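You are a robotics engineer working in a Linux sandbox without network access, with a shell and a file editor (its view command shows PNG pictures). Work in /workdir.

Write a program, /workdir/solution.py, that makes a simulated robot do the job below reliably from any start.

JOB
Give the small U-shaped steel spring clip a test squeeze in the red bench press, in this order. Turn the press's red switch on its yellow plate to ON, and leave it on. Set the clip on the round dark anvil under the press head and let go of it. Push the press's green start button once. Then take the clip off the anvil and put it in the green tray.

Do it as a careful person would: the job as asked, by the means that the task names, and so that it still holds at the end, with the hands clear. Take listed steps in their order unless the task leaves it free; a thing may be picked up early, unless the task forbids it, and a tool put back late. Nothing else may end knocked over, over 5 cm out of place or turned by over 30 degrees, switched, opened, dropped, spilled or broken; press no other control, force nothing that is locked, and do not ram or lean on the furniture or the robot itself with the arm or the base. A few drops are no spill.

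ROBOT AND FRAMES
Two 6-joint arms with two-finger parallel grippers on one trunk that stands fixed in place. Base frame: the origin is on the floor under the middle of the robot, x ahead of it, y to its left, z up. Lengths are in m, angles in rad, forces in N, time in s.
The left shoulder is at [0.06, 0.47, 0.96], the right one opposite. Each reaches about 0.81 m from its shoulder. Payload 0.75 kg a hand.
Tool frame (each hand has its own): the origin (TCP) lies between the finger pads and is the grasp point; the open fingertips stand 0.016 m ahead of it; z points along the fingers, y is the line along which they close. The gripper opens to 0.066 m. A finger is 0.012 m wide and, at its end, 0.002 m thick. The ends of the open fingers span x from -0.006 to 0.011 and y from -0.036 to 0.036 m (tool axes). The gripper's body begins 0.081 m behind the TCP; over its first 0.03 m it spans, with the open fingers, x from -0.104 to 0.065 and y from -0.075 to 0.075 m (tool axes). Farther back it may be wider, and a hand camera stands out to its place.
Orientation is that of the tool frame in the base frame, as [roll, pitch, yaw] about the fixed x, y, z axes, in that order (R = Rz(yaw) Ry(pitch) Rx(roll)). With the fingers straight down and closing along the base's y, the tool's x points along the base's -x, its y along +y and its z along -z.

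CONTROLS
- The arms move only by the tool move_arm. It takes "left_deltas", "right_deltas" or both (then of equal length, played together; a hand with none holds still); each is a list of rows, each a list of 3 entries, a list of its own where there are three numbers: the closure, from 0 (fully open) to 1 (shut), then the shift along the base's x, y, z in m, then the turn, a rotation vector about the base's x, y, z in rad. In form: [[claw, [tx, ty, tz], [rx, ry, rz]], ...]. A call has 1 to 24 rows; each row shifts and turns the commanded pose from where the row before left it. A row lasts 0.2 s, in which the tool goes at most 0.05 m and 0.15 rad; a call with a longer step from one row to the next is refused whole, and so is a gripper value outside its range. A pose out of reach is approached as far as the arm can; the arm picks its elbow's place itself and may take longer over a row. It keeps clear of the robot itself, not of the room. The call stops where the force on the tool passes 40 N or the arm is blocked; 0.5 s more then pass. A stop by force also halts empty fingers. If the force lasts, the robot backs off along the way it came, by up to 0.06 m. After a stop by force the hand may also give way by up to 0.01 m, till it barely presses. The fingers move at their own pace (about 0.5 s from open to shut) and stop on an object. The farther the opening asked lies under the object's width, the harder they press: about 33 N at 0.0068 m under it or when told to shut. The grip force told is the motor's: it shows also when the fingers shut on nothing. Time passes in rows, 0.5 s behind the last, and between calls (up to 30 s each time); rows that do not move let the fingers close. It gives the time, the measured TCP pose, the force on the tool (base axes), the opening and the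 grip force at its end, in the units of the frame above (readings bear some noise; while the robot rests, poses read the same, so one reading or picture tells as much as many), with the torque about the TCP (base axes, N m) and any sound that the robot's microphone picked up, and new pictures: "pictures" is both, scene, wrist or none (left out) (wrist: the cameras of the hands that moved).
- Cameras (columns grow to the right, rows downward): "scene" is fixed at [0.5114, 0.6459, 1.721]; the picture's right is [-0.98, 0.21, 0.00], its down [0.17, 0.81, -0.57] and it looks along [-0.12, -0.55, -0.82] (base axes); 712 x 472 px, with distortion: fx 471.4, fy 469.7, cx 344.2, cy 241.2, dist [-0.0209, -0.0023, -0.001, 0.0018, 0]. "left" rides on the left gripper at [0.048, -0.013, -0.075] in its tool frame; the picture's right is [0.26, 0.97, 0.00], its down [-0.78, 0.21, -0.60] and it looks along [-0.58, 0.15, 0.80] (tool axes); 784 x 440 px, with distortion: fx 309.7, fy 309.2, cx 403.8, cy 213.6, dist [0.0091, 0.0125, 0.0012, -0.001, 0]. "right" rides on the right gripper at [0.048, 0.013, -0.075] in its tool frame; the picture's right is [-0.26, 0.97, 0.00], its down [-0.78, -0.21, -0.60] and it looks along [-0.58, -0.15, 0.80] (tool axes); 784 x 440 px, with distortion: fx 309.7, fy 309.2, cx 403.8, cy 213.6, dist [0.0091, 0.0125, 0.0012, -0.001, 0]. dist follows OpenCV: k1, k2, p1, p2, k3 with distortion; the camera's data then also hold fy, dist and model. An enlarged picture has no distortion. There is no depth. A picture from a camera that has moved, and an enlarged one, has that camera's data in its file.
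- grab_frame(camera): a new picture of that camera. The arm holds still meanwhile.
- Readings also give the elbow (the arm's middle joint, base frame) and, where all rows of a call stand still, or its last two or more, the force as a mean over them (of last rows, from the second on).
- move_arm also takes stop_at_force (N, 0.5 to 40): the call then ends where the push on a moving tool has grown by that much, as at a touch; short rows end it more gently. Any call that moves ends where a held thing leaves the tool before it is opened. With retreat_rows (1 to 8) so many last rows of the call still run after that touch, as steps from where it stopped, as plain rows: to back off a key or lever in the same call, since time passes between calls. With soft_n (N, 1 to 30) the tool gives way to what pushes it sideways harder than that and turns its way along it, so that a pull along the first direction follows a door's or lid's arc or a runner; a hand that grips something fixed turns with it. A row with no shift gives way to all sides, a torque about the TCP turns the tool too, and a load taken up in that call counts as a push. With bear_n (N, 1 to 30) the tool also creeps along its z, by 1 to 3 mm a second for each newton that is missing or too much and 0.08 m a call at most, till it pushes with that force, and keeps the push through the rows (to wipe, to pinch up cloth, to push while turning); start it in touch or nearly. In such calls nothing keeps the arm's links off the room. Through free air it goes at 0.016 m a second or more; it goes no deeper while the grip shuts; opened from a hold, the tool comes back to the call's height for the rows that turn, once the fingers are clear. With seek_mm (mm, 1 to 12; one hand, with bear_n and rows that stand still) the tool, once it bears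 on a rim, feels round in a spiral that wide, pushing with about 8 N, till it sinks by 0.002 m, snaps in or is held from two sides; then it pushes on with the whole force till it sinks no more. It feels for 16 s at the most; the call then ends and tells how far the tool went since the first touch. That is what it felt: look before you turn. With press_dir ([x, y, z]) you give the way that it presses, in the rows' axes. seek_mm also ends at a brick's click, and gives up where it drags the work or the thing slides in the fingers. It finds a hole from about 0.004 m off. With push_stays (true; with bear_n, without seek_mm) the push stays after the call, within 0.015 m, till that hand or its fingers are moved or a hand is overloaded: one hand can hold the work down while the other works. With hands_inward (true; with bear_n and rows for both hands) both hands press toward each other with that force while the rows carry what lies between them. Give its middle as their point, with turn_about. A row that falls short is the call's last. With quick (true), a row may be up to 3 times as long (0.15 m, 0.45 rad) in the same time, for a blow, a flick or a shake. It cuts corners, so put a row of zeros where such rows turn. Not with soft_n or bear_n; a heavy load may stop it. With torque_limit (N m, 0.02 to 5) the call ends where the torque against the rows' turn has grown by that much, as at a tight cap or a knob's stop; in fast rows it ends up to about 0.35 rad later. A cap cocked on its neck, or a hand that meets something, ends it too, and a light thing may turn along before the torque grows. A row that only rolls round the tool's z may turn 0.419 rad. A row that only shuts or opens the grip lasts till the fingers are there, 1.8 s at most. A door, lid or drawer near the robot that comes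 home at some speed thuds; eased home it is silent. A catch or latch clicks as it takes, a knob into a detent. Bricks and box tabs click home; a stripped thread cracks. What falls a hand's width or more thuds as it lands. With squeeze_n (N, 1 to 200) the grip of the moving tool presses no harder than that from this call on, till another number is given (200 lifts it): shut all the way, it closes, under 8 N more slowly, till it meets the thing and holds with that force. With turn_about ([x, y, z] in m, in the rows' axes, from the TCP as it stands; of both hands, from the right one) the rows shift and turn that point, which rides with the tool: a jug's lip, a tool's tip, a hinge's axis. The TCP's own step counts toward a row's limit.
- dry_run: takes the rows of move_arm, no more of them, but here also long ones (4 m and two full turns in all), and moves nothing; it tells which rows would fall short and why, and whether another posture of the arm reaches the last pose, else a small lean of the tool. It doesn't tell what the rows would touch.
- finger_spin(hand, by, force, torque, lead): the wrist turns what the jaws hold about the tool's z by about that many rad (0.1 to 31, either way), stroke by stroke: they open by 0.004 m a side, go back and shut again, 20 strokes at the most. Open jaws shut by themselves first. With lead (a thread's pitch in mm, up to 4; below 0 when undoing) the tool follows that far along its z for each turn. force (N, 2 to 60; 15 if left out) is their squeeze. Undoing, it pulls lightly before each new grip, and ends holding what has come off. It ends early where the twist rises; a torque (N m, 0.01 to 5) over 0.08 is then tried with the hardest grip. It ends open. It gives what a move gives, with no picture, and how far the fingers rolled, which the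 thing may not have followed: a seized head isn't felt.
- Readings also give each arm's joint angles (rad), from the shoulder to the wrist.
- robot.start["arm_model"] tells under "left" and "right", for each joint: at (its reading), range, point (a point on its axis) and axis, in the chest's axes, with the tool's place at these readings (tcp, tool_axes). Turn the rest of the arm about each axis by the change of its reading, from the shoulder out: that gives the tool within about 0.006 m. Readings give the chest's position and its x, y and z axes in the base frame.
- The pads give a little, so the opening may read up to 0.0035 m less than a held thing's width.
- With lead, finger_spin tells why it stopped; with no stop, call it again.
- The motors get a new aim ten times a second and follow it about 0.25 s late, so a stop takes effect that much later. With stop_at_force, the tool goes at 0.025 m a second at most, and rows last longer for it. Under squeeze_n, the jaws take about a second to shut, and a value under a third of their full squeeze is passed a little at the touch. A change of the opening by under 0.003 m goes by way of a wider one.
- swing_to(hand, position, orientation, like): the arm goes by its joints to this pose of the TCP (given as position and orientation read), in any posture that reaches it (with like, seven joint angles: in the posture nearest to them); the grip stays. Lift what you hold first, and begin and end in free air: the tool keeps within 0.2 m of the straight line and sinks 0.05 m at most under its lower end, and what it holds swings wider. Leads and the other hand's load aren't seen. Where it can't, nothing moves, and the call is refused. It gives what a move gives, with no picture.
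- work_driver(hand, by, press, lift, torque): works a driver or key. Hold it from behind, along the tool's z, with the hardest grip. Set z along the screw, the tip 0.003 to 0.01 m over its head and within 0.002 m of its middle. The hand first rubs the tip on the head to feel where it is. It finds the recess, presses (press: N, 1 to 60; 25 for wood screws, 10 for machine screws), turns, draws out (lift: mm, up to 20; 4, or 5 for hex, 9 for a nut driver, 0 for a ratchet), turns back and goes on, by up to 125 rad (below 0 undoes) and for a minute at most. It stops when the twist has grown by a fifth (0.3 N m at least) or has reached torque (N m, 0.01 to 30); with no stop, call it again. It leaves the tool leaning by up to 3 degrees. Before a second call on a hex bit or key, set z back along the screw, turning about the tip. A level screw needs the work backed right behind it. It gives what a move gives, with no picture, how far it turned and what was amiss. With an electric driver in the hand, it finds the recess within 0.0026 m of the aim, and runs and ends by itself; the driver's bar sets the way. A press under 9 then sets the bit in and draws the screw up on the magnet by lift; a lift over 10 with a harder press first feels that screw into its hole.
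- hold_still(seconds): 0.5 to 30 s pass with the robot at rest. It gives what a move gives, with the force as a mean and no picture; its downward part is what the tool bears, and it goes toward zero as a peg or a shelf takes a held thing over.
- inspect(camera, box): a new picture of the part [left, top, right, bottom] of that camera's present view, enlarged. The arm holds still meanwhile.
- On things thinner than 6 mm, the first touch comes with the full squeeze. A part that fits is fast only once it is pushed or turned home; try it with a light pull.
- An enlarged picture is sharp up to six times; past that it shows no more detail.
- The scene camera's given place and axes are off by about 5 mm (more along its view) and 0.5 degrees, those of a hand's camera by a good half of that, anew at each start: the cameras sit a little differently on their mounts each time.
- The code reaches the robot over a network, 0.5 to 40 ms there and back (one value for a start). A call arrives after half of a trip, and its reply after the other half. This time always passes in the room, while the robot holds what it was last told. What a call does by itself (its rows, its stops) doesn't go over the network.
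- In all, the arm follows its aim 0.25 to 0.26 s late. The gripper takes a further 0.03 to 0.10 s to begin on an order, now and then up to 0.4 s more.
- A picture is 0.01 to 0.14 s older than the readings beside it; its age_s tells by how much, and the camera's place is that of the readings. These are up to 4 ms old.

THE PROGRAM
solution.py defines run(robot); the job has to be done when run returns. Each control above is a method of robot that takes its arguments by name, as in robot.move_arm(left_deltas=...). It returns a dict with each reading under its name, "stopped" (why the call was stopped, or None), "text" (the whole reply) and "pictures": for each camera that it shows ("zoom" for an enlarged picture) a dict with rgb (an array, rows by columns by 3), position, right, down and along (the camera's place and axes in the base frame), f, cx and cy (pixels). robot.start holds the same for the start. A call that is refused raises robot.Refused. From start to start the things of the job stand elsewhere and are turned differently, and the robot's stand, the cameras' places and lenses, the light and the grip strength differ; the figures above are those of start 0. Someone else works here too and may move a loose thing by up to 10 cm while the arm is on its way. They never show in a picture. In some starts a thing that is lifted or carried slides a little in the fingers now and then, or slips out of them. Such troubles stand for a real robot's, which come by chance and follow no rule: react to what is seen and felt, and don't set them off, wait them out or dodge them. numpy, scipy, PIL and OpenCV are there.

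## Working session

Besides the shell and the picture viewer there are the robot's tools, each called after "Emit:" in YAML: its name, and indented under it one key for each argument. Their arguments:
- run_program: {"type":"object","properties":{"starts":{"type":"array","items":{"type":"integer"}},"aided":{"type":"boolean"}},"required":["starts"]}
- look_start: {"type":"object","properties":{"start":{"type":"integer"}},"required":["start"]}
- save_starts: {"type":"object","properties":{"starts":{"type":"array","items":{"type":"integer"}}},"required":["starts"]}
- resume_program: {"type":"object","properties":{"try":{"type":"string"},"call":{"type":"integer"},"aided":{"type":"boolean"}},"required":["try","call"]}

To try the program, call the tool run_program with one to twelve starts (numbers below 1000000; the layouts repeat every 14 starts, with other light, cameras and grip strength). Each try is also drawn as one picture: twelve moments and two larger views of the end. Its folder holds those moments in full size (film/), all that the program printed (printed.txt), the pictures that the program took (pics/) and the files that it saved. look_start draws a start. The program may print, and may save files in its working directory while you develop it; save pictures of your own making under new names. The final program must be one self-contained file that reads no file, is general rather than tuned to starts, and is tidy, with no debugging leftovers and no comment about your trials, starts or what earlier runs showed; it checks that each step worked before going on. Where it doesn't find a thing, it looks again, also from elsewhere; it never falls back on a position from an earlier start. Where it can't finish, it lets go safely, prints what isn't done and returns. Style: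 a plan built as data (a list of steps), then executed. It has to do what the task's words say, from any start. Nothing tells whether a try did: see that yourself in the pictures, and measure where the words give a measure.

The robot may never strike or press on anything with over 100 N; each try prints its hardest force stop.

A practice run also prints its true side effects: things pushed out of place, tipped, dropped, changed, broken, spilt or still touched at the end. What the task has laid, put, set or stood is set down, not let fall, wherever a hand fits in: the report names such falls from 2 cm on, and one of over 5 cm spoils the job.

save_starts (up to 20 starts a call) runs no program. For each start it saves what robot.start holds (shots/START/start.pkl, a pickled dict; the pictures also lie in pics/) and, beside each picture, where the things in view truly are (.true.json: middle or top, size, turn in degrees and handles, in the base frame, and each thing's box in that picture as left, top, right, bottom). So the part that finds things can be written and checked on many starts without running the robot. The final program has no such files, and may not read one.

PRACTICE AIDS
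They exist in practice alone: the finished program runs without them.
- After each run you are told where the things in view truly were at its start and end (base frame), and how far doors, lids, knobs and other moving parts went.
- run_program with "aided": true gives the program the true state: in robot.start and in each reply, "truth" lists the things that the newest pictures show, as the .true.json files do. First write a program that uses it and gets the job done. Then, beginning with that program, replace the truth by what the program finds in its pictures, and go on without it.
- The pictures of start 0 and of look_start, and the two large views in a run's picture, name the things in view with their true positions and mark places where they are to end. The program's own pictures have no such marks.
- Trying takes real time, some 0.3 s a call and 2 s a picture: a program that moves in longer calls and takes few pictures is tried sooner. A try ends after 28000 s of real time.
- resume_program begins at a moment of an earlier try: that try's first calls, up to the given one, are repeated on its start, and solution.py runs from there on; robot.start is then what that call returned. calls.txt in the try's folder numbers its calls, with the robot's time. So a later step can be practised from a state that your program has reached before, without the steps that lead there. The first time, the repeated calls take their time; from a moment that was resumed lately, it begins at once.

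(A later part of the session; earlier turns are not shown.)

```bash
cd /workdir; grep -n "PRINT" runs/014_*/log.txt | grep -v Done | cut -c1-200; sed -n '/===== put the clip/,$p' runs/014_start13/log.txt | cut -c1-190 | sed -n 25,130p
```

```text
runs/014_start13/log.txt:233: 637 c133 312.7 PRINT Trouble, trying to put the clip in the tray: the left arm was stopped in row 11 (left hand): the held thing left the tool; the commanded pose is now 
 535 c109 259.1      move_arm r 14 claw 1.00 w 43.2 F [ -4.1 -16.9   2.4] 
 536 c110 259.9      move_arm r 1 claw 1.00 w 43.2 F [-2.6  0.3 -8.4] 
 536 c110 259.9   settled [-1.6 -2.8 -2.9] [-0.1  0.1 -0.1]
 538 c111 259.9 held #28 True q 0.77 0.93 145 slid [-0.4 -0.3  0.1] [-0.  -1.1  0. ] t0.6
 539 c111 259.9 press #28 True ['0.67/118', '0.67/118'] moved [-2.6  0.  -0.4] [-0.   0.2  0.1] dq [ 1.7  0.   0.3 -3.1 -2.7 -3.7] lens [ 2.2 -0.7  0.6] t0.5
 542 c112 263.1      move_arm r 7 claw 1.00 w 43.2 F [ -7.  -18.5   2.7] 
 544 c113 264.0      move_arm r 2 claw 1.00 w 43.2 F [ 0.2 -1.3 -9.1] 
 545 c114 264.9      move_arm r 2 claw 1.00 w 43.2 F [0.8 3.2 3.6] 
 545 c114 264.9   settled [0.2 1.6 1.4] [ 0.3 -0.1 -0.1]
 547 c115 264.9 held #29 True q 0.75 0.91 146 slid [ 0.1 -0.   0.2] [-0.   1.1  0. ] t0.5
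 547 c115 264.9 press #29 True ['0.64/101', '0.64/101'] moved [-0.6  0.5  0.2] [0.  0.1 0.2] dq [ 1.7 -0.1  0.4 -2.9 -2.8 -3.9] lens [ 2.2 -0.7  0.6] t0.5
 550 c116 267.4      move_arm r 4 claw 1.00 w 43.2 F [ -8.5 -17.6   3.7] 
 551 c117 268.1      move_arm r 1 claw 1.00 w 43.2 F [ 6.8 20.4 -8.7] 
 551 c117 268.1   settled [ 0.3 -0.3 -1.4] [-0.5 -0.1 -0. ]
 553 c118 269.1      move_arm r 2 claw 1.00 w 43.2 F [-3.3 -9.8  5.7] 
 553 c118 269.1    touch err [-0.   0.4 -0.1 -0.  -0.1  0.6] [ 0.1  0.2 -3.7] {'er switch': 90.0, 'rt button': -0.0, 'ivet snap': 0.0}
 554 c119 270.2      move_arm r 2 claw 0.00 w 66.0 F [-1.   2.5  3.5] 
 556 c120 273.1      move_arm r 12 claw 0.00 w 66.0 F [ 6.6 19.7 -5.9] 
 559 c121 273.1 press #30 True ['0.82/195', '0.81/195'] moved [0.9 0.1 0.9] [ 0.2  0.  -0.1] dq [ 1.6 -0.2  0.3 -2.9 -2.9 -3.7] lens [ 2.1 -0.8  1.5] t1.4
 562 c121 273.1 clip #30 right True q 0.56 0.70 185 rest 0 err [1.  1.9 0. ] yaw -1.1 (true [-118.  198.  -79.] 15.0 tilt 0) t2.6
 564 c122 273.1 tray [643.9 373.3  97.4] ['0.96/143'] t2.7
 601 c122 273.1 PLAN left w44 (0.40,0.08,0.90) h14 d75 q[ 54  32  75 -15  68  74] -> (0.64,0.37,0.90) h-8 d75 q[10 42 57 -1 66  2] tot 0.3 t37.2
 601 c122 273.1 == pick
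 601 c122 273.1 travel right (0.24,-0.47,1.17) h0 d90 q[  0 -29  96   0 113   0]
 614 c123 292.7      move_arm r 5 claw 0.00 w 66.0 F [ 4.2 15.1 -2. ] 
 618 c124 296.9      move_arm r 18 claw 0.00 w 66.0 F [ 0.2  1.4 -8.7] 
 619 c125 297.6      move_arm r 1 claw 0.00 w 66.0 F [ 8.  -1.3 10.9] 
 619 c125 297.6   settled [ 0.9  0.4 -0.8] [ 0.1  0.  -0.1]
 619 c125 297.6 travel left (0.38,0.08,0.97) h14 d75 q[ 56  28  69 -14  79  73]
 622 c126 301.8      move_arm l 16 claw 0.00 w 66.0 F [-9.1 15.3 -2.4] 
 623 c127 302.6      move_arm l 1 claw 0.00 w 66.0 F [-11.2  17.1  -5.3] 
 623 c127 302.6   settled [0.6 0.  0.9] [-0.2 -0.3  0. ]
 625 c128 302.6 press #32 True ['0.82/56', '0.82/56'] moved [-0.  -0.1 -0.3] [0.1 0.  0. ] dq [-0.9  0.3 -0.7  1.1  0.5 -0. ] lens [-3.9 -0.2 -3.3] t0.4
 626 c128 302.6 clip #32 left True q 0.58 0.74 171 rest 0 err [-0.3  1.3  0. ] yaw -0.4 (true [-118.  198.  -79.] 15.0 tilt 0) t0.7
 628 c129 305.6      move_arm l 6 claw 0.00 w 66.0 F [ 1.3 -4.4  6.2] 
 628 c129 305.6   settled [-1.   0.3 -0.9] [-0.   0.3 -0.1]
 630 c130 305.6 press #33 True ['0.90/41', '0.90/41'] moved [-0.2 -0.4  0.1] [-0.  0. -0.] dq [-0.8  0.2 -0.7  1.1  0.5 -0.1] lens [-3.9 -0.2 -3.3] t0.8
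 631 c130 305.6 clip #33 left True q 0.81 0.86 176 rest 0 err [-0.4  1.6  0. ] yaw -0.2 (true [-118.  198.  -79.] 15.0 tilt 0) t0.7
 633 c131 309.0      move_arm l 6 claw 0.00 w 66.0 F [ 1.7 -4.5  6.5] 
 633 c131 309.0   settled [-0.9 -1.5  1.2] [ 0.2  0.1 -0.3]
 635 c132 310.1      move_arm l 2 claw 1.00 w 42.9 F [  5.2 -10.1  10.2] 
 637 c133 312.7      move_arm l 12 claw 1.00 w 0.1 F [ 3.6 -7.7  5.9] {'stopped': 'stopped in row 11 (left hand): the held thing left the tool; the commanded pose is now the measured one', '
 637 c133 312.7 PRINT Trouble, trying to put the clip in the tray: the left arm was stopped in row 11 (left hand): the held thing left the tool; the commanded pose is now the measured one.
 637 c133 312.7 == recover
 638 c134 313.6      move_arm l 2 claw 1.00 w 0.1 F [ 5.1 -7.7  5.6] 
 639 c135 315.4      move_arm l 2 claw 0.00 w 65.6 F [-1.1  1.4 -0.3] 
 639 c135 315.4 ===== put the clip in the tray
 641 c136 315.4 tray [643.9 373.3  97.4] ['0.96/143'] t1.4
 641 c136 315.4 == locate_clip
 641 c136 315.4 travel left (0.24,0.47,1.17) h0 d90 q[  0 -29  96   0 113   0]
 644 c137 319.8      move_arm l 16 claw 0.00 w 65.6 F [ 9.2 -2.7  8.5] 
 645 c138 320.5      move_arm l 1 claw 0.00 w 65.6 F [ 8.5  1.9 11.6] 
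 645 c138 320.5   settled [ 1.7 -2.   0.8] [-0.1 -0.   0.1]
 655 c139 320.5 clip #35 None True q 0.55 0.80 139 rest 0 err [-1.6  4.   0. ] yaw -0.3 (true [-123.  199.  -79.] 21.0 tilt 0) t8.6
 661 c140 320.5 clip #36 None True q 0.66 0.91 130 rest 0 err [-1.6  3.8  0. ] yaw -0.5 (true [-123.  199.  -79.] 21.0 tilt 0) t1.3
 688 c140 320.5 PLAN left w44 (0.39,0.08,0.90) h-159 d75 q[  44   39   63   14   84 -117] -> (0.64,0.37,0.90) h-8 d75 q[10 42 57 -1 66  2] tot 0.5 t26.8
 688 c140 320.5 == pick
 688 c140 320.5 travel left (0.41,0.09,0.97) h-159 d75 q[  43   40   48   14   99 -115]
 703 c141 350.9      move_arm l 13 claw 0.00 w 65.6 F [-14.    7.1  -9.1] 
 706 c142 354.0      move_arm l 13 claw 0.00 w 65.6 F [-15.9  17.7  -3.6] 
 707 c143 354.8      move_arm l 1 claw 0.00 w 65.6 F [ 19.9 -20.2   4.3] 
 707 c143 354.8   settled [-1.  -2.5 -3. ] [ 0.4  0.2 -0. ]
 710 c144 354.8 press #37 True ['0.63/43', '0.63/43'] moved [ 1.2  0.6 -0.3] [ 0.1 -0.2  0.2] dq [-0.9  0.2 -0.6  1.   0.4 -0. ] lens [-3.9 -0.1 -3.9] t1.1
 713 c144 354.8 clip #37 left True q 0.59 0.74 171 rest 0 err [-1.4  1.2  0. ] yaw 0.3 (true [-123.  199.  -79.] 21.0 tilt 0) t3.0
 716 c145 359.4      move_arm l 7 claw 0.00 w 65.6 F [0.2 1.4 4. ] 
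 716 c145 359.4   settled [ 2.1 -0.1 -3. ] [0.1 0.1 0.1]
 719 c146 359.4 press #38 False ['0.48/42', '0.48/42'] moved [0. 0. 0.] [0. 0. 0.] dq [-0.9  0.1 -0.6  1.   0.5  0. ] lens [-3.9 -0.1 -3.9] t1.1
 720 c146 359.4 clip #38 left True q 0.93 0.93 175 rest 0 err [-1.3  1.   0. ] yaw 0.6 (true [-123.  199.  -79.] 21.0 tilt 0) t1.6
 723 c147 363.8      move_arm l 6 claw 0.00 w 65.6 F [ 4.5 -3.4  5.3] 
 723 c147 363.8   settled [-0.5 -0.1 -1. ] [ 0.2  0.1 -0.1]
 725 c148 365.4      move_arm l 2 claw 1.00 w 42.8 F [ 6.2 -4.7  9.1] 
 728 c149 368.4      move_arm l 12 claw 1.00 w 42.8 F [-20.6  19.3  -8.1] 
 728 c149 368.4 == put
 728 c149 368.4 travel left (0.63,0.38,0.98) h-8 d75 q[10 35 55 -1 75  2]
 736 c150 374.9      move_arm l 24 claw 1.00 w 42.8 F [ 26.9 -14.7   6.5] 
 742 c151 380.2      move_arm l 24 claw 1.00 w 42.8 F [ 1.7 -1.  -5.3] 
 743 c152 381.6      move_arm l 4 claw 1.00 w 42.8 F [29.9 -6.4  4. ] 
 743 c152 381.6   settled [ 1.5 -2.5  1.2] [ 0.1 -0.2  0. ]
 745 c153 381.6 tray [643.6 373.5  97.4] ['0.96/96'] t1.6
 747 c154 381.6 held #40 True q 0.67 0.92 129 slid [ 1.3  0.2 -1.1] [-0.  -2.4  0. ] t1.1
 748 c154 381.6 press #40 False ['0.00/0', '0.00/0'] moved [0. 0. 0.] [0. 0. 0.] dq [-1.   0.1 -0.7  1.1  0.5  0. ] lens [-3.9 -0.1 -3.9] t0.1
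 751 c155 384.9      move_arm l 7 claw 1.00 w 42.8 F [-26.9   5.9  -4.3] 
 751 c155 384.9   settled [ 0.9 -0.8 -1. ] [-0.  -0.3  0. ]
 753 c156 384.9 held #41 True q 0.72 0.91 142 slid [-1.7 -0.  -1.7] [-0.   5.7  0. ] t1.1
 753 c156 384.9 press #41 False ['0.00/0', '0.00/0'] moved [0. 0. 0.] [0. 0. 0.] dq [-1.   0.1 -0.7  1.1  0.5  0. ] lens [-3.9 -0.1 -3.9] t0.1
 757 c157 388.4      move_arm l 10 claw 1.00 w 42.8 F [27.5 -4.  -0.8] 
 757 c157 388.4   settled [0.5 0.8 2.1] [-0.  -0.2 -0.1]
 758 c158 389.4      move_arm l 2 claw 1.00 w 42.8 F [13.4 -4.  13.5] 
 758 c158 389.4    touch err [ 0.   0.5  0.  -0.4  0.6  0.5] [-2.2  1.3 -5.7] {'er switch': 90.0, 'rt button': -0.0, 'ivet snap': 0.0}
 760 c159 391.4      move_arm l 2 claw 0.00 w 66.0 F [-2.4  0.9 -1. ] 
 762 c160 394.3      move_arm l 12 claw 0.00 w 66.0 F [-0.9  1.1 -8.6] 
 763 c161 394.3 press #42 False ['0.00/0', '0.00/0'] moved [0. 0. 0.] [0. 0. 0.] dq [-1.   0.1 -0.7  1.1  0.5  0. ] lens [-3.9 -0.2 -3.2] t0.1
 765 c161 394.3 clip #42 left True q 0.84 0.88 177 rest 0 err [-0.6  3.9  0. ] yaw 0.1 (true [132. 487. -75.] 171.0 tilt 0) t1.7
 768 c162 394.3 tray [643.7 373.4  97.4] ['0.94/106'] t2.6
 768 c162 394.3 ===== clear the hands
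 768 c162 394.3 travel left (0.24,0.47,1.17) h0 d90 q[  0 -29  96   0 113   0]
 771 c163 400.2      move_arm l 14 claw 0.00 w 66.0 F [ 8.5 -2.5  9.2] 
 772 c164 400.9      move_arm l 1 claw 0.00 w 66.0 F [1.3 2.2 5.7] 
 772 c164 400.9   settled [ 1.6 -1.7 -0.4] [-0.2 -0.1 -0.2]
 772 c164 400.9 PRINT Done.
 772 c164 400.9 end
```

View /workdir/runs/014_start13/film.png

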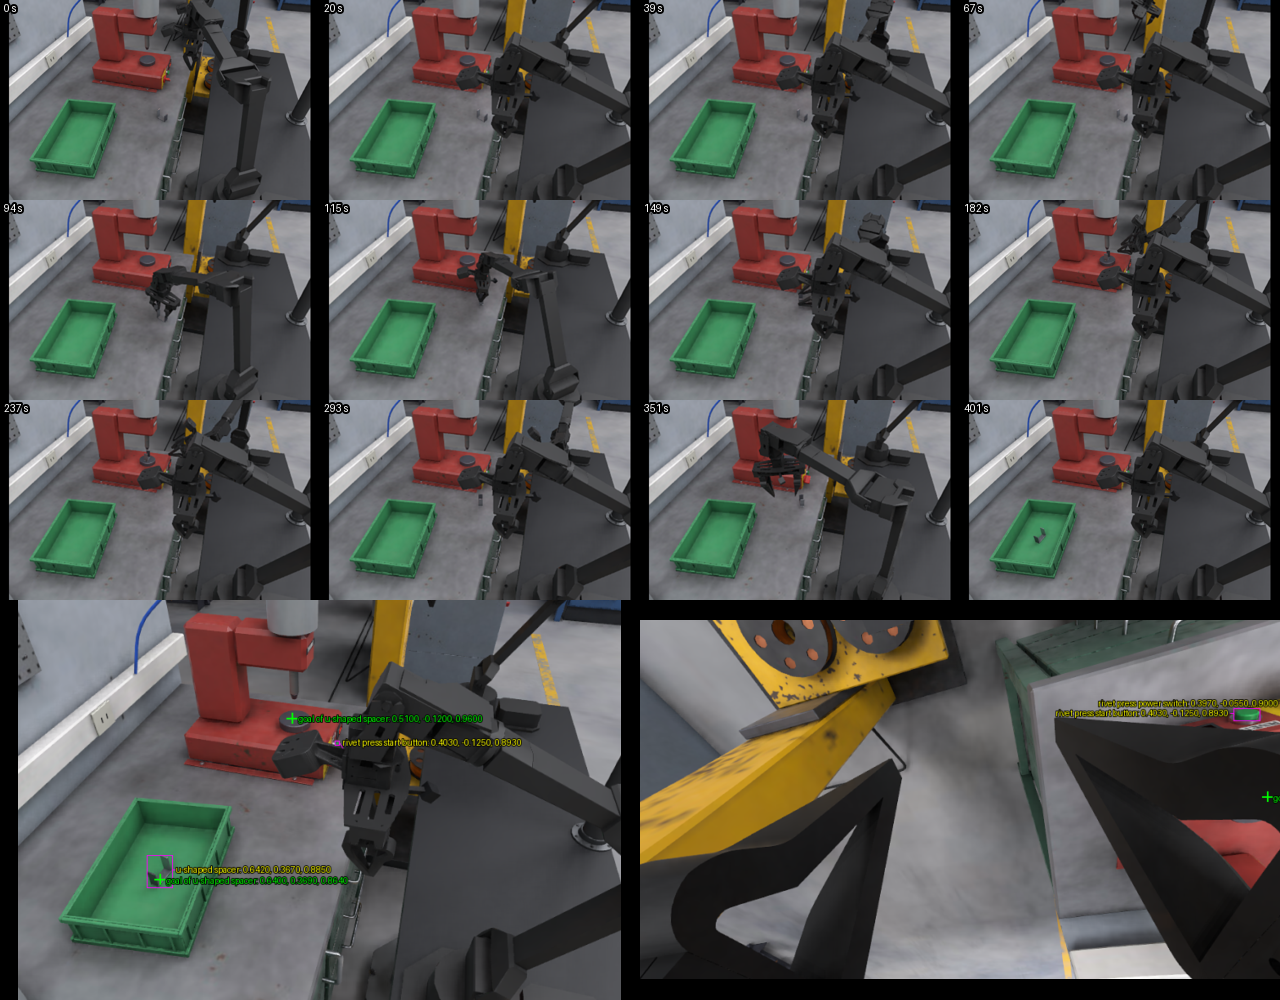

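Emit:
run_program:
  starts: [20,21,22,23,24,25,26,27,28,29,30,31]
  aided: true

```text
start 20: the program ran to its end; ended at 3009 s after 630 calls; force stops 0; side effects: none; picture: runs/015_start20/film.png
truly, at the start (base frame, m): rivet press power switch middle [0.397, -0.005, 0.9], turned to 0.0 degrees (shut 0.0, open 90.0); u-shaped spacer middle [0.358, 0.127, 0.881], turned 81.0 degrees; rivet anvil top [0.51, -0.07, 0.96], turned -90.0 degrees; rivet press start button middle [0.403, -0.075, 0.893], slid to -0.0 (shut 0.0, open 0.004); kit tray top [0.719, 0.298, 0.864], turned -138.0 degrees; rivet snap middle [0.51, -0.07, 1.101], slid to 0.0 (shut 0.0, open 0.054)
truly, at the end (base frame, m): rivet press power switch middle [0.397, -0.005, 0.9], turned to 90.0 degrees (shut 0.0, open 90.0); u-shaped spacer middle [0.358, 0.127, 0.881], turned 81.0 degrees; rivet anvil top [0.51, -0.07, 0.96], turned -90.0 degrees; rivet press start button middle [0.403, -0.075, 0.893], slid to -0.0 (shut 0.0, open 0.004); kit tray top [0.719, 0.298, 0.864], turned -138.0 degrees
truly, parts that move: rivet press power switch turns from 0 (shut) to 90 (open) degrees: 0 at the start, 0 to 90 on the way, 90 at the end; rivet press start button slides from 0 (shut) to 4 (open) mm: -0 at the start, -0 to -0 on the way, -0 at the end; rivet snap slides from 0 (shut) to 54 (open) mm: 0 at the start, 0 to 0 on the way, 0 at the end; hinge leaves drawer slides from 0 (shut) to 368 (open) mm: 0 at the start, 0 to 0 on the way, 0 at the end; u bolts drawer slides from 0 (shut) to 368 (open) mm: 0 at the start, 0 to 0 on the way, 0 at the end
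Trouble, trying to find the press, the tray and the clip: the clip is not to be seen.
Trouble, trying to set the clip on the anvil: the clip is not where it should be.
Trouble, trying to set the clip on the anvil: the clip is not to be seen.
Trouble, trying to set the clip on the anvil: the clip is not to be seen.
Trouble, trying to set the clip on the anvil: the clip is not to be seen.
Trouble, trying to set the clip on the anvil: the clip is not to be seen.
Trouble, trying to set the clip on the anvil: the clip is not where it should be.
Trouble, trying to set the clip on the anvil: the clip is not where it should be.
Trouble, trying to set the clip on the anvil: the clip is not where it should be.
Not done: set the clip on the anvil; push the start button; wait for the ram to rise; put the clip in the tray; clear the hands

start 21: the program ran to its end; ended at 570 s after 153 calls; force stops 0; side effects: none; picture: runs/015_start21/film.png
truly, at the start (base frame, m): rivet press power switch middle [0.397, -0.155, 0.9], turned to 0.0 degrees (shut 0.0, open 90.0); u-shaped spacer middle [0.561, -0.056, 0.881], turned 70.0 degrees; rivet anvil top [0.51, -0.22, 0.96], turned -90.0 degrees; rivet press start button middle [0.403, -0.225, 0.893], slid to -0.0 (shut 0.0, open 0.004); kit tray top [0.631, 0.297, 0.864], turned 175.0 degrees; rivet snap middle [0.51, -0.22, 1.101], slid to 0.0 (shut 0.0, open 0.054)
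truly, at the end (base frame, m): rivet press power switch middle [0.397, -0.155, 0.9], turned to 90.0 degrees (shut 0.0, open 90.0); u-shaped spacer middle [0.626, 0.301, 0.885], turned -5.0 degrees; rivet anvil top [0.51, -0.22, 0.96], turned -90.0 degrees; kit tray top [0.631, 0.297, 0.864], turned 175.0 degrees; rivet snap middle [0.51, -0.22, 1.101], slid to 0.0 (shut 0.0, open 0.054)
truly, parts that move: rivet press power switch turns from 0 (shut) to 90 (open) degrees: 0 at the start, 0 to 90 on the way, 90 at the end; rivet press start button slides from 0 (shut) to 4 (open) mm: -0 at the start, -0 to 4 on the way, -0 at the end; rivet snap slides from 0 (shut) to 54 (open) mm: 0 at the start, 0 to 0 on the way, 0 at the end; hinge leaves drawer slides from 0 (shut) to 368 (open) mm: 0 at the start, 0 to 0 on the way, 0 at the end; u bolts drawer slides from 0 (shut) to 368 (open) mm: 0 at the start, 0 to 0 on the way, 0 at the end
Done.

start 22: the program ran to its end; ended at 513 s after 143 calls; force stops 0; side effects: none; picture: runs/015_start22/film.png
truly, at the start (base frame, m): rivet press power switch middle [0.447, -0.005, 0.9], turned to 0.0 degrees (shut 0.0, open 90.0); u-shaped spacer middle [0.46, 0.218, 0.881], turned -1.0 degrees; rivet anvil top [0.56, -0.07, 0.96], turned -90.0 degrees; rivet press start button middle [0.453, -0.075, 0.893], slid to -0.0 (shut 0.0, open 0.004); kit tray top [0.604, 0.487, 0.864], turned -117.0 degrees; rivet snap middle [0.56, -0.07, 1.101], slid to 0.0 (shut 0.0, open 0.054)
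truly, at the end (base frame, m): rivet press power switch middle [0.447, -0.005, 0.9], turned to 90.0 degrees (shut 0.0, open 90.0); u-shaped spacer middle [0.601, 0.485, 0.885], turned 4.0 degrees; rivet anvil top [0.56, -0.07, 0.96], turned -90.0 degrees; rivet press start button middle [0.453, -0.075, 0.893], slid to -0.0 (shut 0.0, open 0.004); kit tray top [0.604, 0.487, 0.864], turned -117.0 degrees
truly, parts that move: rivet press power switch turns from 0 (shut) to 90 (open) degrees: 0 at the start, 0 to 90 on the way, 90 at the end; rivet press start button slides from 0 (shut) to 4 (open) mm: -0 at the start, -0 to 4 on the way, -0 at the end; rivet snap slides from 0 (shut) to 54 (open) mm: 0 at the start, 0 to 52.3 on the way, 0 at the end; hinge leaves drawer slides from 0 (shut) to 368 (open) mm: 0 at the start, 0 to 0 on the way, 0 at the end; u bolts drawer slides from 0 (shut) to 368 (open) mm: 0 at the start, 0 to 0 on the way, 0 at the end
Trouble, trying to set the clip on the anvil: the clip is not where it should be.
Done.

start 23: the simulator could not run this start; take another

start 24: the simulator could not run this start; take another

start 25: the program ran to its end; ended at 488 s after 142 calls; force stops 0; side effects: none; picture: runs/015_start25/film.png
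truly, at the start (base frame, m): rivet press power switch middle [0.397, -0.105, 0.9], turned to 0.0 degrees (shut 0.0, open 90.0); u-shaped spacer middle [0.563, 0.146, 0.881], turned -26.0 degrees; rivet anvil top [0.51, -0.17, 0.96], turned -90.0 degrees; rivet press start button middle [0.403, -0.175, 0.893], slid to -0.0 (shut 0.0, open 0.004); kit tray top [0.773, 0.32, 0.864], turned 0.0 degrees; rivet snap middle [0.51, -0.17, 1.101], slid to 0.0 (shut 0.0, open 0.054)
truly, at the end (base frame, m): rivet press power switch middle [0.397, -0.105, 0.9], turned to 90.0 degrees (shut 0.0, open 90.0); u-shaped spacer middle [0.69, 0.327, 0.885], turned 0.0 degrees; rivet anvil top [0.51, -0.17, 0.96], turned -90.0 degrees; rivet press start button middle [0.403, -0.175, 0.893], slid to -0.0 (shut 0.0, open 0.004); kit tray top [0.773, 0.32, 0.864], turned 0.0 degrees; rivet snap middle [0.51, -0.17, 1.101], slid to 0.0 (shut 0.0, open 0.054)
truly, parts that move: rivet press power switch turns from 0 (shut) to 90 (open) degrees: 0 at the start, 0 to 90 on the way, 90 at the end; rivet press start button slides from 0 (shut) to 4 (open) mm: -0 at the start, -0 to 4 on the way, -0 at the end; rivet snap slides from 0 (shut) to 54 (open) mm: 0 at the start, 0 to 52.3 on the way, 0 at the end; hinge leaves drawer slides from 0 (shut) to 368 (open) mm: 0 at the start, 0 to 0 on the way, 0 at the end; u bolts drawer slides from 0 (shut) to 368 (open) mm: 0 at the start, 0 to 0 on the way, 0 at the end
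Done.

start 26: the program ran to its end; ended at 425 s after 136 calls; force stops 0; side effects: none; picture: runs/015_start26/film.png
truly, at the start (base frame, m): rivet press power switch middle [0.397, -0.155, 0.9], turned to 0.0 degrees (shut 0.0, open 90.0); u-shaped spacer middle [0.508, -0.041, 0.881], turned -50.0 degrees; rivet anvil top [0.51, -0.22, 0.96], turned -90.0 degrees; rivet press start button middle [0.403, -0.225, 0.893], slid to -0.0 (shut 0.0, open 0.004); kit tray top [0.544, 0.201, 0.864], turned 51.0 degrees; rivet snap middle [0.51, -0.22, 1.101], slid to 0.0 (shut 0.0, open 0.054)
truly, at the end (base frame, m): rivet press power switch middle [0.397, -0.155, 0.9], turned to 90.0 degrees (shut 0.0, open 90.0); u-shaped spacer middle [0.551, 0.197, 0.885], turned -39.0 degrees; rivet anvil top [0.51, -0.22, 0.96], turned -90.0 degrees; rivet press start button middle [0.403, -0.225, 0.893], slid to -0.0 (shut 0.0, open 0.004); kit tray top [0.544, 0.201, 0.864], turned 51.0 degrees; rivet snap middle [0.51, -0.22, 1.101], slid to 0.0 (shut 0.0, open 0.054)
truly, parts that move: rivet press power switch turns from 0 (shut) to 90 (open) degrees: 0 at the start, 0 to 90 on the way, 90 at the end; rivet press start button slides from 0 (shut) to 4 (open) mm: -0 at the start, -0 to 4 on the way, -0 at the end; rivet snap slides from 0 (shut) to 54 (open) mm: 0 at the start, 0 to 52.3 on the way, 0 at the end; hinge leaves drawer slides from 0 (shut) to 368 (open) mm: 0 at the start, 0 to 0 on the way, 0 at the end; u bolts drawer slides from 0 (shut) to 368 (open) mm: 0 at the start, 0 to 0 on the way, 0 at the end
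Done.

start 27: the simulator could not run this start; take another

start 28: the program ran to its end; ended at 405 s after 133 calls; force stops 0; side effects: none; picture: runs/015_start28/film.png
truly, at the start (base frame, m): rivet press power switch middle [0.397, -0.105, 0.9], turned to 0.0 degrees (shut 0.0, open 90.0); u-shaped spacer middle [0.445, 0.052, 0.881], turned 97.0 degrees; rivet anvil top [0.51, -0.17, 0.96], turned -90.0 degrees; rivet press start button middle [0.403, -0.175, 0.893], slid to -0.0 (shut 0.0, open 0.004); kit tray top [0.636, 0.287, 0.864], turned 101.0 degrees; rivet snap middle [0.51, -0.17, 1.101], slid to 0.0 (shut 0.0, open 0.054)
truly, at the end (base frame, m): rivet press power switch middle [0.397, -0.105, 0.9], turned to 90.0 degrees (shut 0.0, open 90.0); u-shaped spacer middle [0.638, 0.286, 0.885], turned 162.0 degrees; rivet anvil top [0.51, -0.17, 0.96], turned -90.0 degrees; rivet press start button middle [0.403, -0.175, 0.893], slid to -0.0 (shut 0.0, open 0.004); kit tray top [0.636, 0.287, 0.864], turned 101.0 degrees; rivet snap middle [0.51, -0.17, 1.101], slid to 0.0 (shut 0.0, open 0.054)
truly, parts that move: rivet press power switch turns from 0 (shut) to 90 (open) degrees: 0 at the start, 0 to 90 on the way, 90 at the end; rivet press start button slides from 0 (shut) to 4 (open) mm: -0 at the start, -0 to 4 on the way, -0 at the end; rivet snap slides from 0 (shut) to 54 (open) mm: 0 at the start, 0 to 52.3 on the way, 0 at the end; hinge leaves drawer slides from 0 (shut) to 368 (open) mm: 0 at the start, 0 to 0 on the way, 0 at the end; u bolts drawer slides from 0 (shut) to 368 (open) mm: 0 at the start, 0 to 0 on the way, 0 at the end
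Done.

start 29: the program ran to its end; ended at 262 s after 95 calls; force stops 0; side effects: none; picture: runs/015_start29/film.png
truly, at the start (base frame, m): rivet press power switch middle [0.297, 0.045, 0.9], turned to 0.0 degrees (shut 0.0, open 90.0); u-shaped spacer middle [0.321, 0.19, 0.881], turned 40.0 degrees; rivet anvil top [0.41, -0.02, 0.96], turned -90.0 degrees; rivet press start button middle [0.303, -0.025, 0.893], slid to -0.0 (shut 0.0, open 0.004); kit tray top [0.565, 0.517, 0.864], turned -57.0 degrees; rivet snap middle [0.41, -0.02, 1.101], slid to 0.0 (shut 0.0, open 0.054); kit tray middle [0.565, 0.517, 0.895], turned -57.0 degrees
truly, at the end (base frame, m): rivet press power switch middle [0.297, 0.045, 0.9], turned to 90.0 degrees (shut 0.0, open 90.0); u-shaped spacer middle [0.609, 0.453, 0.885], turned 124.0 degrees; rivet anvil top [0.41, -0.02, 0.96], turned -90.0 degrees; rivet press start button middle [0.303, -0.025, 0.893], slid to -0.0 (shut 0.0, open 0.004); kit tray middle [0.565, 0.517, 0.895], turned -57.0 degrees
truly, parts that move: rivet press power switch turns from 0 (shut) to 90 (open) degrees: 0 at the start, 0 to 90 on the way, 90 at the end; rivet press start button slides from 0 (shut) to 4 (open) mm: -0 at the start, -0 to 4 on the way, -0 at the end; rivet snap slides from 0 (shut) to 54 (open) mm: 0 at the start, 0 to 52.3 on the way, 0 at the end; hinge leaves drawer slides from 0 (shut) to 368 (open) mm: 0 at the start, 0 to 0 on the way, 0 at the end
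Done.

start 30: the program ran to its end; ended at 419 s after 133 calls; force stops 0; side effects: none; picture: runs/015_start30/film.png
truly, at the start (base frame, m): rivet press power switch middle [0.397, -0.055, 0.9], turned to 0.0 degrees (shut 0.0, open 90.0); u-shaped spacer middle [0.366, 0.217, 0.881], turned 48.0 degrees; rivet anvil top [0.51, -0.12, 0.96], turned -90.0 degrees; rivet press start button middle [0.403, -0.125, 0.893], slid to -0.0 (shut 0.0, open 0.004); kit tray top [0.608, 0.451, 0.864], turned 104.0 degrees; rivet snap middle [0.51, -0.12, 1.101], slid to 0.0 (shut 0.0, open 0.054)
truly, at the end (base frame, m): rivet press power switch middle [0.397, -0.055, 0.9], turned to 90.0 degrees (shut 0.0, open 90.0); u-shaped spacer middle [0.601, 0.45, 0.885], turned 0.0 degrees; rivet anvil top [0.51, -0.12, 0.96], turned -90.0 degrees; rivet press start button middle [0.403, -0.125, 0.893], slid to -0.0 (shut 0.0, open 0.004); kit tray top [0.608, 0.451, 0.864], turned 104.0 degrees; rivet snap middle [0.51, -0.12, 1.101], slid to 0.0 (shut 0.0, open 0.054)
truly, parts that move: rivet press power switch turns from 0 (shut) to 90 (open) degrees: 0 at the start, 0 to 90 on the way, 90 at the end; rivet press start button slides from 0 (shut) to 4 (open) mm: -0 at the start, -0 to 4 on the way, -0 at the end; rivet snap slides from 0 (shut) to 54 (open) mm: 0 at the start, 0 to 52.3 on the way, 0 at the end; hinge leaves drawer slides from 0 (shut) to 368 (open) mm: 0 at the start, 0 to 0 on the way, 0 at the end; u bolts drawer slides from 0 (shut) to 368 (open) mm: 0 at the start, 0 to 0 on the way, 0 at the end
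Trouble, trying to turn the switch to ON: the switch is not seen at ON.
Done.

start 31: the program ran to its end; ended at 425 s after 133 calls; force stops 0; side effects: none; picture: runs/015_start31/film.png
truly, at the start (base frame, m): rivet press power switch middle [0.397, -0.005, 0.9], turned to 0.0 degrees (shut 0.0, open 90.0); u-shaped spacer middle [0.521, 0.214, 0.881], turned -164.0 degrees; rivet anvil top [0.51, -0.07, 0.96], turned -90.0 degrees; rivet press start button middle [0.403, -0.075, 0.893], slid to -0.0 (shut 0.0, open 0.004); kit tray top [0.725, 0.442, 0.864], turned -122.0 degrees; rivet snap middle [0.51, -0.07, 1.101], slid to 0.0 (shut 0.0, open 0.054)
truly, at the end (base frame, m): rivet press power switch middle [0.397, -0.005, 0.9], turned to 90.0 degrees (shut 0.0, open 90.0); u-shaped spacer middle [0.721, 0.443, 0.885], turned -31.0 degrees; rivet anvil top [0.51, -0.07, 0.96], turned -90.0 degrees; rivet press start button middle [0.403, -0.075, 0.893], slid to -0.0 (shut 0.0, open 0.004); kit tray top [0.725, 0.442, 0.864], turned -122.0 degrees
truly, parts that move: rivet press power switch turns from 0 (shut) to 90 (open) degrees: 0 at the start, 0 to 90 on the way, 90 at the end; rivet press start button slides from 0 (shut) to 4 (open) mm: -0 at the start, -0 to 4 on the way, -0 at the end; rivet snap slides from 0 (shut) to 54 (open) mm: 0 at the start, 0 to 52.3 on the way, 0 at the end; hinge leaves drawer slides from 0 (shut) to 368 (open) mm: 0 at the start, 0 to 0 on the way, 0 at the end; u bolts drawer slides from 0 (shut) to 368 (open) mm: 0 at the start, 0 to 0 on the way, 0 at the end
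Trouble, trying to set the clip on the anvil: the left arm was stopped in row 12 (left hand): the held thing left the tool; the commanded pose is now the measured one.
Done.
```

```bash
cd /workdir; free -g | head -2; ls runs/015_start23 runs/015_start24 2>&1 | head; tail -3 runs/015_start2[347]/log.txt 2>&1 | cut -c1-150; sed -n '/===== turn/,/===== set/p;/===== push/,/===== put/p' runs/015_start21/log.txt | cut -c1-210
```

```text
               total        used        free      shared  buff/cache   available
Mem:               3           0           3           0           0           3
runs/015_start23:
log.txt
pics
printed.txt
solution.py

runs/015_start24:
log.txt
pics
printed.txt
tail: option used in invalid context -- 3
 351 c23   75.2 ===== turn the switch to ON
 353 c23   75.2 travel right (0.32,-0.11,0.96) h-11 d45 q[ 72  15 100 -49  67 -76]
 369 c24   88.5      move_arm r 13 claw 0.00 w 65.9 F [ 8.2 18.8  0.7] 
 371 c25   91.5      move_arm r 12 claw 0.00 w 65.9 F [ 4.  15.1 -1.2] 
 372 c26   92.2      move_arm r 1 claw 0.00 w 65.9 F [ 5.  15.1 -0.8] 
 372 c26   92.2   settled [1.1 0.3 0.2] [ 0.1 -0.4  0. ]
 377 c27   92.2 press #15 True ['0.96/134', '0.96/134'] moved [-0.1 -0.2  0.9] [-0.1 -0.1  0.2] dq [-2.  -0.8  0.2  4.6  1.3  0.9] lens [ 2.1  0.6 -2.3] t2.4
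 377 c27   92.2 switch #15 -44 true 0.0
 378 c28   94.4      move_arm r 2 claw 1.00 w 0.0 F [ 2.5 10.5 -2.3] 
 381 c29   97.3      move_arm r 12 claw 1.00 w 0.0 F [-3.  -3.2  5.1] 
 382 c30   98.3      move_arm r 2 claw 1.00 w 0.0 F [ 0.2  2.3 -6.8] 
 382 c30   98.3   settled [-0.6  0.3 -2.3] [-0.5  0.1 -0.2]
 382 c31   99.2      move_arm r 2 claw 1.00 w 0.0 F [ 4.3 14.4 -3.4] 
 382 c31   99.2    touch err [ 0.  -0.  -0.1 -0.2  0.  -0.2] [0.4 0.9 1.1] {'er switch': 0.0, 'rt button': -0.0, 'ivet snap': 0.0}
 383 c32  100.0      move_arm r 1 claw 1.00 w 0.0 F [ 6.9 16.4 -4.8] 
 383 c32  100.0    touch err [-0.2 -0.1 -0.3  0.2  0.1 -0.2] [ 1.7 -0.2  2.2] {'er switch': 7.4, 'rt button': -0.0, 'ivet snap': 0.0}
 384 c33  100.9      move_arm r 2 claw 1.00 w 0.0 F [ 3.9 15.5 -4.1] 
 384 c33  100.9    touch err [-0.2 -0.  -0.1 -0.2  0.2  0.5] [ 2.  -1.5  1.2] {'er switch': 25.9, 'rt button': -0.0, 'ivet snap': 0.0}
 385 c34  101.8      move_arm r 2 claw 1.00 w 0.0 F [ 4.8 15.5 -4. ] 
 385 c34  101.8    touch err [-0.2  0.1 -0.  -0.5  0.1  0.6] [ 2.4 -1.2  0.5] {'er switch': 51.8, 'rt button': -0.0, 'ivet snap': 0.0}
 386 c35  102.8      move_arm r 2 claw 1.00 w 0.0 F [ 5.1 17.5 -3.9] 
 386 c35  102.8    touch err [-0.4  0.3 -0.1 -0.1  0.3  0.4] [ 2.6 -2.8 -1.3] {'er switch': 73.3, 'rt button': -0.0, 'ivet snap': 0.0}
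 387 c36  103.7      move_arm r 2 claw 1.00 w 0.0 F [ 1.6 14.5  4.6] 
 387 c36  103.7    touch err [-0.6  0.4 -0.1  0.5  0.4 -0. ] [ 2.6 -4.7 -2.9] {'er switch': 79.5, 'rt button': -0.0, 'ivet snap': 0.0}
 389 c37  104.6      move_arm r 2 claw 1.00 w 0.0 F [-0.1 10.6  9.3] {'heard': 'click'}
 389 c37  104.6    touch err [-0.7  0.5  0.2  0.5  0.3  0.3] [ 2.3 -6.2 -5.2] {'er switch': 90.0, 'rt button': -0.0, 'ivet snap': 0.0}
 390 c38  106.2      move_arm r 5 claw 1.00 w 0.0 F [ 1.  -1.1 -7.8] 
 391 c39  107.5      move_arm r 2 claw 0.00 w 66.1 F [ 1.1  3.7 -6. ] 
 395 c40  107.5 press #16 True ['0.92/215', '0.92/215'] moved [ 0.1  0.3 -0.1] [-0.  -0.   0.1] dq [-2.  -0.7  0.2  4.6  1.4  0.9] lens [ 2.1  0.5 -2. ] t2.0
 395 c40  107.5 switch #16 42 true 90.0
 395 c40  107.5 ===== set the clip on the anvil
1454 c93  341.2 ===== push the start button
1454 c93  341.2 travel right (0.31,-0.23,0.94) h-1 d30 q[ 72  -1 138 -79  58 128]
1460 c94  350.8      move_arm r 2 claw 0.00 w 65.5 F [ 6.5 10.1 -2.1] 
1463 c95  353.0      move_arm r 4 claw 0.00 w 65.5 F [1.8 1.2 5.3] 
1464 c96  354.5      move_arm r 1 claw 0.00 w 65.5 F [-5.2 -9.2  1.3] 
1464 c96  354.5   settled [-0.1 -0.4 -0.4] [ 0.1  0.1 -0.2]
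1471 c97  354.5 press #31 True ['0.79/447', '0.79/447'] moved [-0.2  1.9  1.1] [ 0.2 -0.1  0.2] dq [-2.2 -0.8  0.1  4.   1.1  1.3] lens [ 2.1  0.8 -2.9] t3.4
1471 c97  354.5 ram gap 1.00 true 0.0
1475 c98  361.9      move_arm r 2 claw 1.00 w 0.0 F [-2.8 -1.7  2.8] 
1479 c99  365.6      move_arm r 12 claw 1.00 w 0.0 F [-6.1 -7.8  3.3] 
1479 c99  365.6   settled [-0.7 -0.5  1.6] [-0.4 -0.2  0.2]
1481 c100 367.6      move_arm r 3 claw 1.00 w 0.0 F [-24.5 -13.6   9. ] {'heard': 'click'}
1481 c100 367.6    touch err [-0.8  0.4 -0.7 -0.1 -0.  -0.4] [ 5.5 -0.6  1.1] {'er switch': 90.0, 'rt button': 0.004, 'ivet snap': 0.0}
1484 c101 370.0      move_arm r 5 claw 1.00 w 0.0 F [ 5.5 10.1 -5.8] 
1486 c102 372.1      move_arm r 2 claw 0.00 w 66.1 F [ 4.7  9.1 -5.8] 
1490 c103 372.1 press #32 True ['0.79/437', '0.79/438'] moved [-0.4 -0.3 -0.2] [-0.  0. -0.] dq [-2.1 -0.8  0.1  4.   1.2  1.3] lens [ 2.1  0.6 -2. ] t1.3
1490 c103 372.1 ram gap 1.00 true 0.0
1490 c103 372.1 ===== wait for the ram to rise
1498 c104 386.4      hold_still r 0 claw 0.00 w 66.1 F [ 1.9  4.8 -4.3] 
1506 c105 386.4 press #33 True ['0.79/434', '0.79/434'] moved [-0.2  0.  -0.1] [0. 0. 0.] dq [-2.1 -0.8  0.2  4.   1.2  1.4] lens [ 2.1  0.6 -2. ] t4.8
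1506 c105 386.4 ram gap 1.00 true 0.0
1506 c105 386.4 ===== put the clip in the tray
```

```bash
cd /workdir && grep "clip #\|PRINT\|==" runs/015_start20/log.txt | cut -c1-150 | head -60
```

```text
   2 c0     0.0 ===== find the press, the tray and the clip
  38 c7    11.5 == locate_clip
  68 c8    11.5 clip #3 None False q -0.02 0.38 105 rest 0  t27.5
 132 c9    11.5 clip #4 None False q -0.02 0.39 129 rest 0  t58.3
 163 c10   11.5 clip #5 None False q 0.22 0.52 182 rest 0  t23.5
 177 c11   11.5 clip #6 None False q 0.01 0.41 116 rest 0  t9.1
 209 c12   11.5 clip #7 None False q -0.07 0.35 143 rest 0  t28.9
 244 c13   11.5 clip #8 None False q -0.07 0.33 97 rest 0  t29.0
 285 c14   11.5 clip #9 None False q -0.09 0.33 125 rest 0  t35.3
 312 c15   11.5 clip #10 None False q -0.09 0.32 118 rest 0  t20.3
 343 c16   11.5 clip #11 None False q -0.03 0.39 187 rest 0  t27.0
 367 c17   11.5 clip #12 None False q -0.01 0.39 146 rest 0  t19.7
 367 c17   11.5 == search_by_hand
 433 c26   97.2 clip #15 left False q 0.23 0.72 74 rest 0  t16.1
1173 c29  105.6 clip #16 left False q 0.02 0.41 126 rest 0  t727.7
1173 c29  105.6 == search_by_hand
1228 c37  125.6 clip #18 right False q 0.13 0.51 118 rest 0  t24.2
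1291 c40  159.2 clip #19 right False q -0.05 0.37 174 rest 0  t34.4
1291 c40  159.2 == search_by_hand
1356 c46  210.4 clip #20 left False q -0.02 0.38 101 rest 0  t18.1
1411 c49  244.2 clip #21 left False q 0.03 0.42 177 rest 0  t22.8
1411 c49  244.2 == search_by_hand
1442 c52  279.5 clip #22 left False q -0.24 0.21 128 rest 0  t5.1
1459 c55  294.3 clip #23 left False q 0.05 0.44 106 rest 0  t2.4
1459 c55  294.3 == search_by_hand
1482 c60  310.1 clip #24 right False q -0.12 0.34 188 rest 0  t4.1
1516 c65  334.4 clip #25 right False q 0.03 0.42 128 rest 0  t8.0
1516 c65  334.4 == search_by_hand
1555 c70  363.0 clip #26 left False q -0.09 0.30 88 rest 0  t10.5
1581 c73  381.4 clip #27 left False q -0.03 0.37 89 rest 0  t8.8
1581 c73  381.4 == search_by_hand
1609 c78  404.5 clip #28 right False q 0.10 0.48 125 rest 0  t5.2
1629 c81  419.6 clip #29 right False q -0.11 0.31 122 rest 0  t5.4
1629 c81  419.6 == search_by_hand
1648 c86  436.8 clip #30 left False q -0.46 0.06 134 rest 0  t2.0
1660 c89  445.1 clip #31 left False q -0.25 0.27 195 rest 0  t3.4
1660 c89  445.1 == search_by_hand
1680 c94  460.9 clip #32 right False q -0.18 0.28 149 rest 0  t2.5
1695 c97  471.0 clip #33 right False q 0.18 0.59 91 rest 0  t4.6
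1695 c97  471.0 == search_by_hand
1714 c102 488.4 clip #34 left False q -0.33 0.20 164 rest 0  t2.4
1725 c105 497.0 clip #35 left False q -0.37 0.17 163 rest 0  t1.9
1725 c105 497.0 PRINT Trouble, trying to find the press, the tray and the clip: the clip is not to be seen.
1725 c105 497.0 == recover
1725 c105 497.0 ===== find the press, the tray and the clip
1739 c109 508.1 == locate_clip
1745 c110 508.1 clip #38 None False q 0.00 0.40 124 rest 0  t3.2
1756 c111 508.1 clip #39 None False q -0.05 0.36 143 rest 0  t6.3
1768 c112 508.1 clip #40 None False q -0.11 0.34 181 rest 0  t5.9
1777 c113 508.1 clip #41 None False q -0.03 0.38 125 rest 0  t3.4
1790 c114 508.1 clip #42 None False q -0.18 0.30 183 rest 0  t8.8
1801 c115 508.1 clip #43 None False q -0.09 0.34 143 rest 0  t3.6
1809 c116 508.1 clip #44 None False q -0.11 0.31 124 rest 0  t3.7
1819 c117 508.1 clip #45 None False q 0.08 0.46 125 rest 0  t5.7
1828 c118 508.1 clip #46 None False q 0.06 0.43 187 rest 0  t3.8
1835 c119 508.1 clip #47 None False q 0.09 0.58 50 rest 0  t2.3
1835 c119 508.1 == search_by_hand
1848 c122 576.2 clip #48 left False q -0.08 0.33 114 rest 0  t3.1
1866 c125 586.6 clip #49 left False q 0.11 0.49 121 rest 0  t5.8
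1866 c125 586.6 == search_by_hand
```

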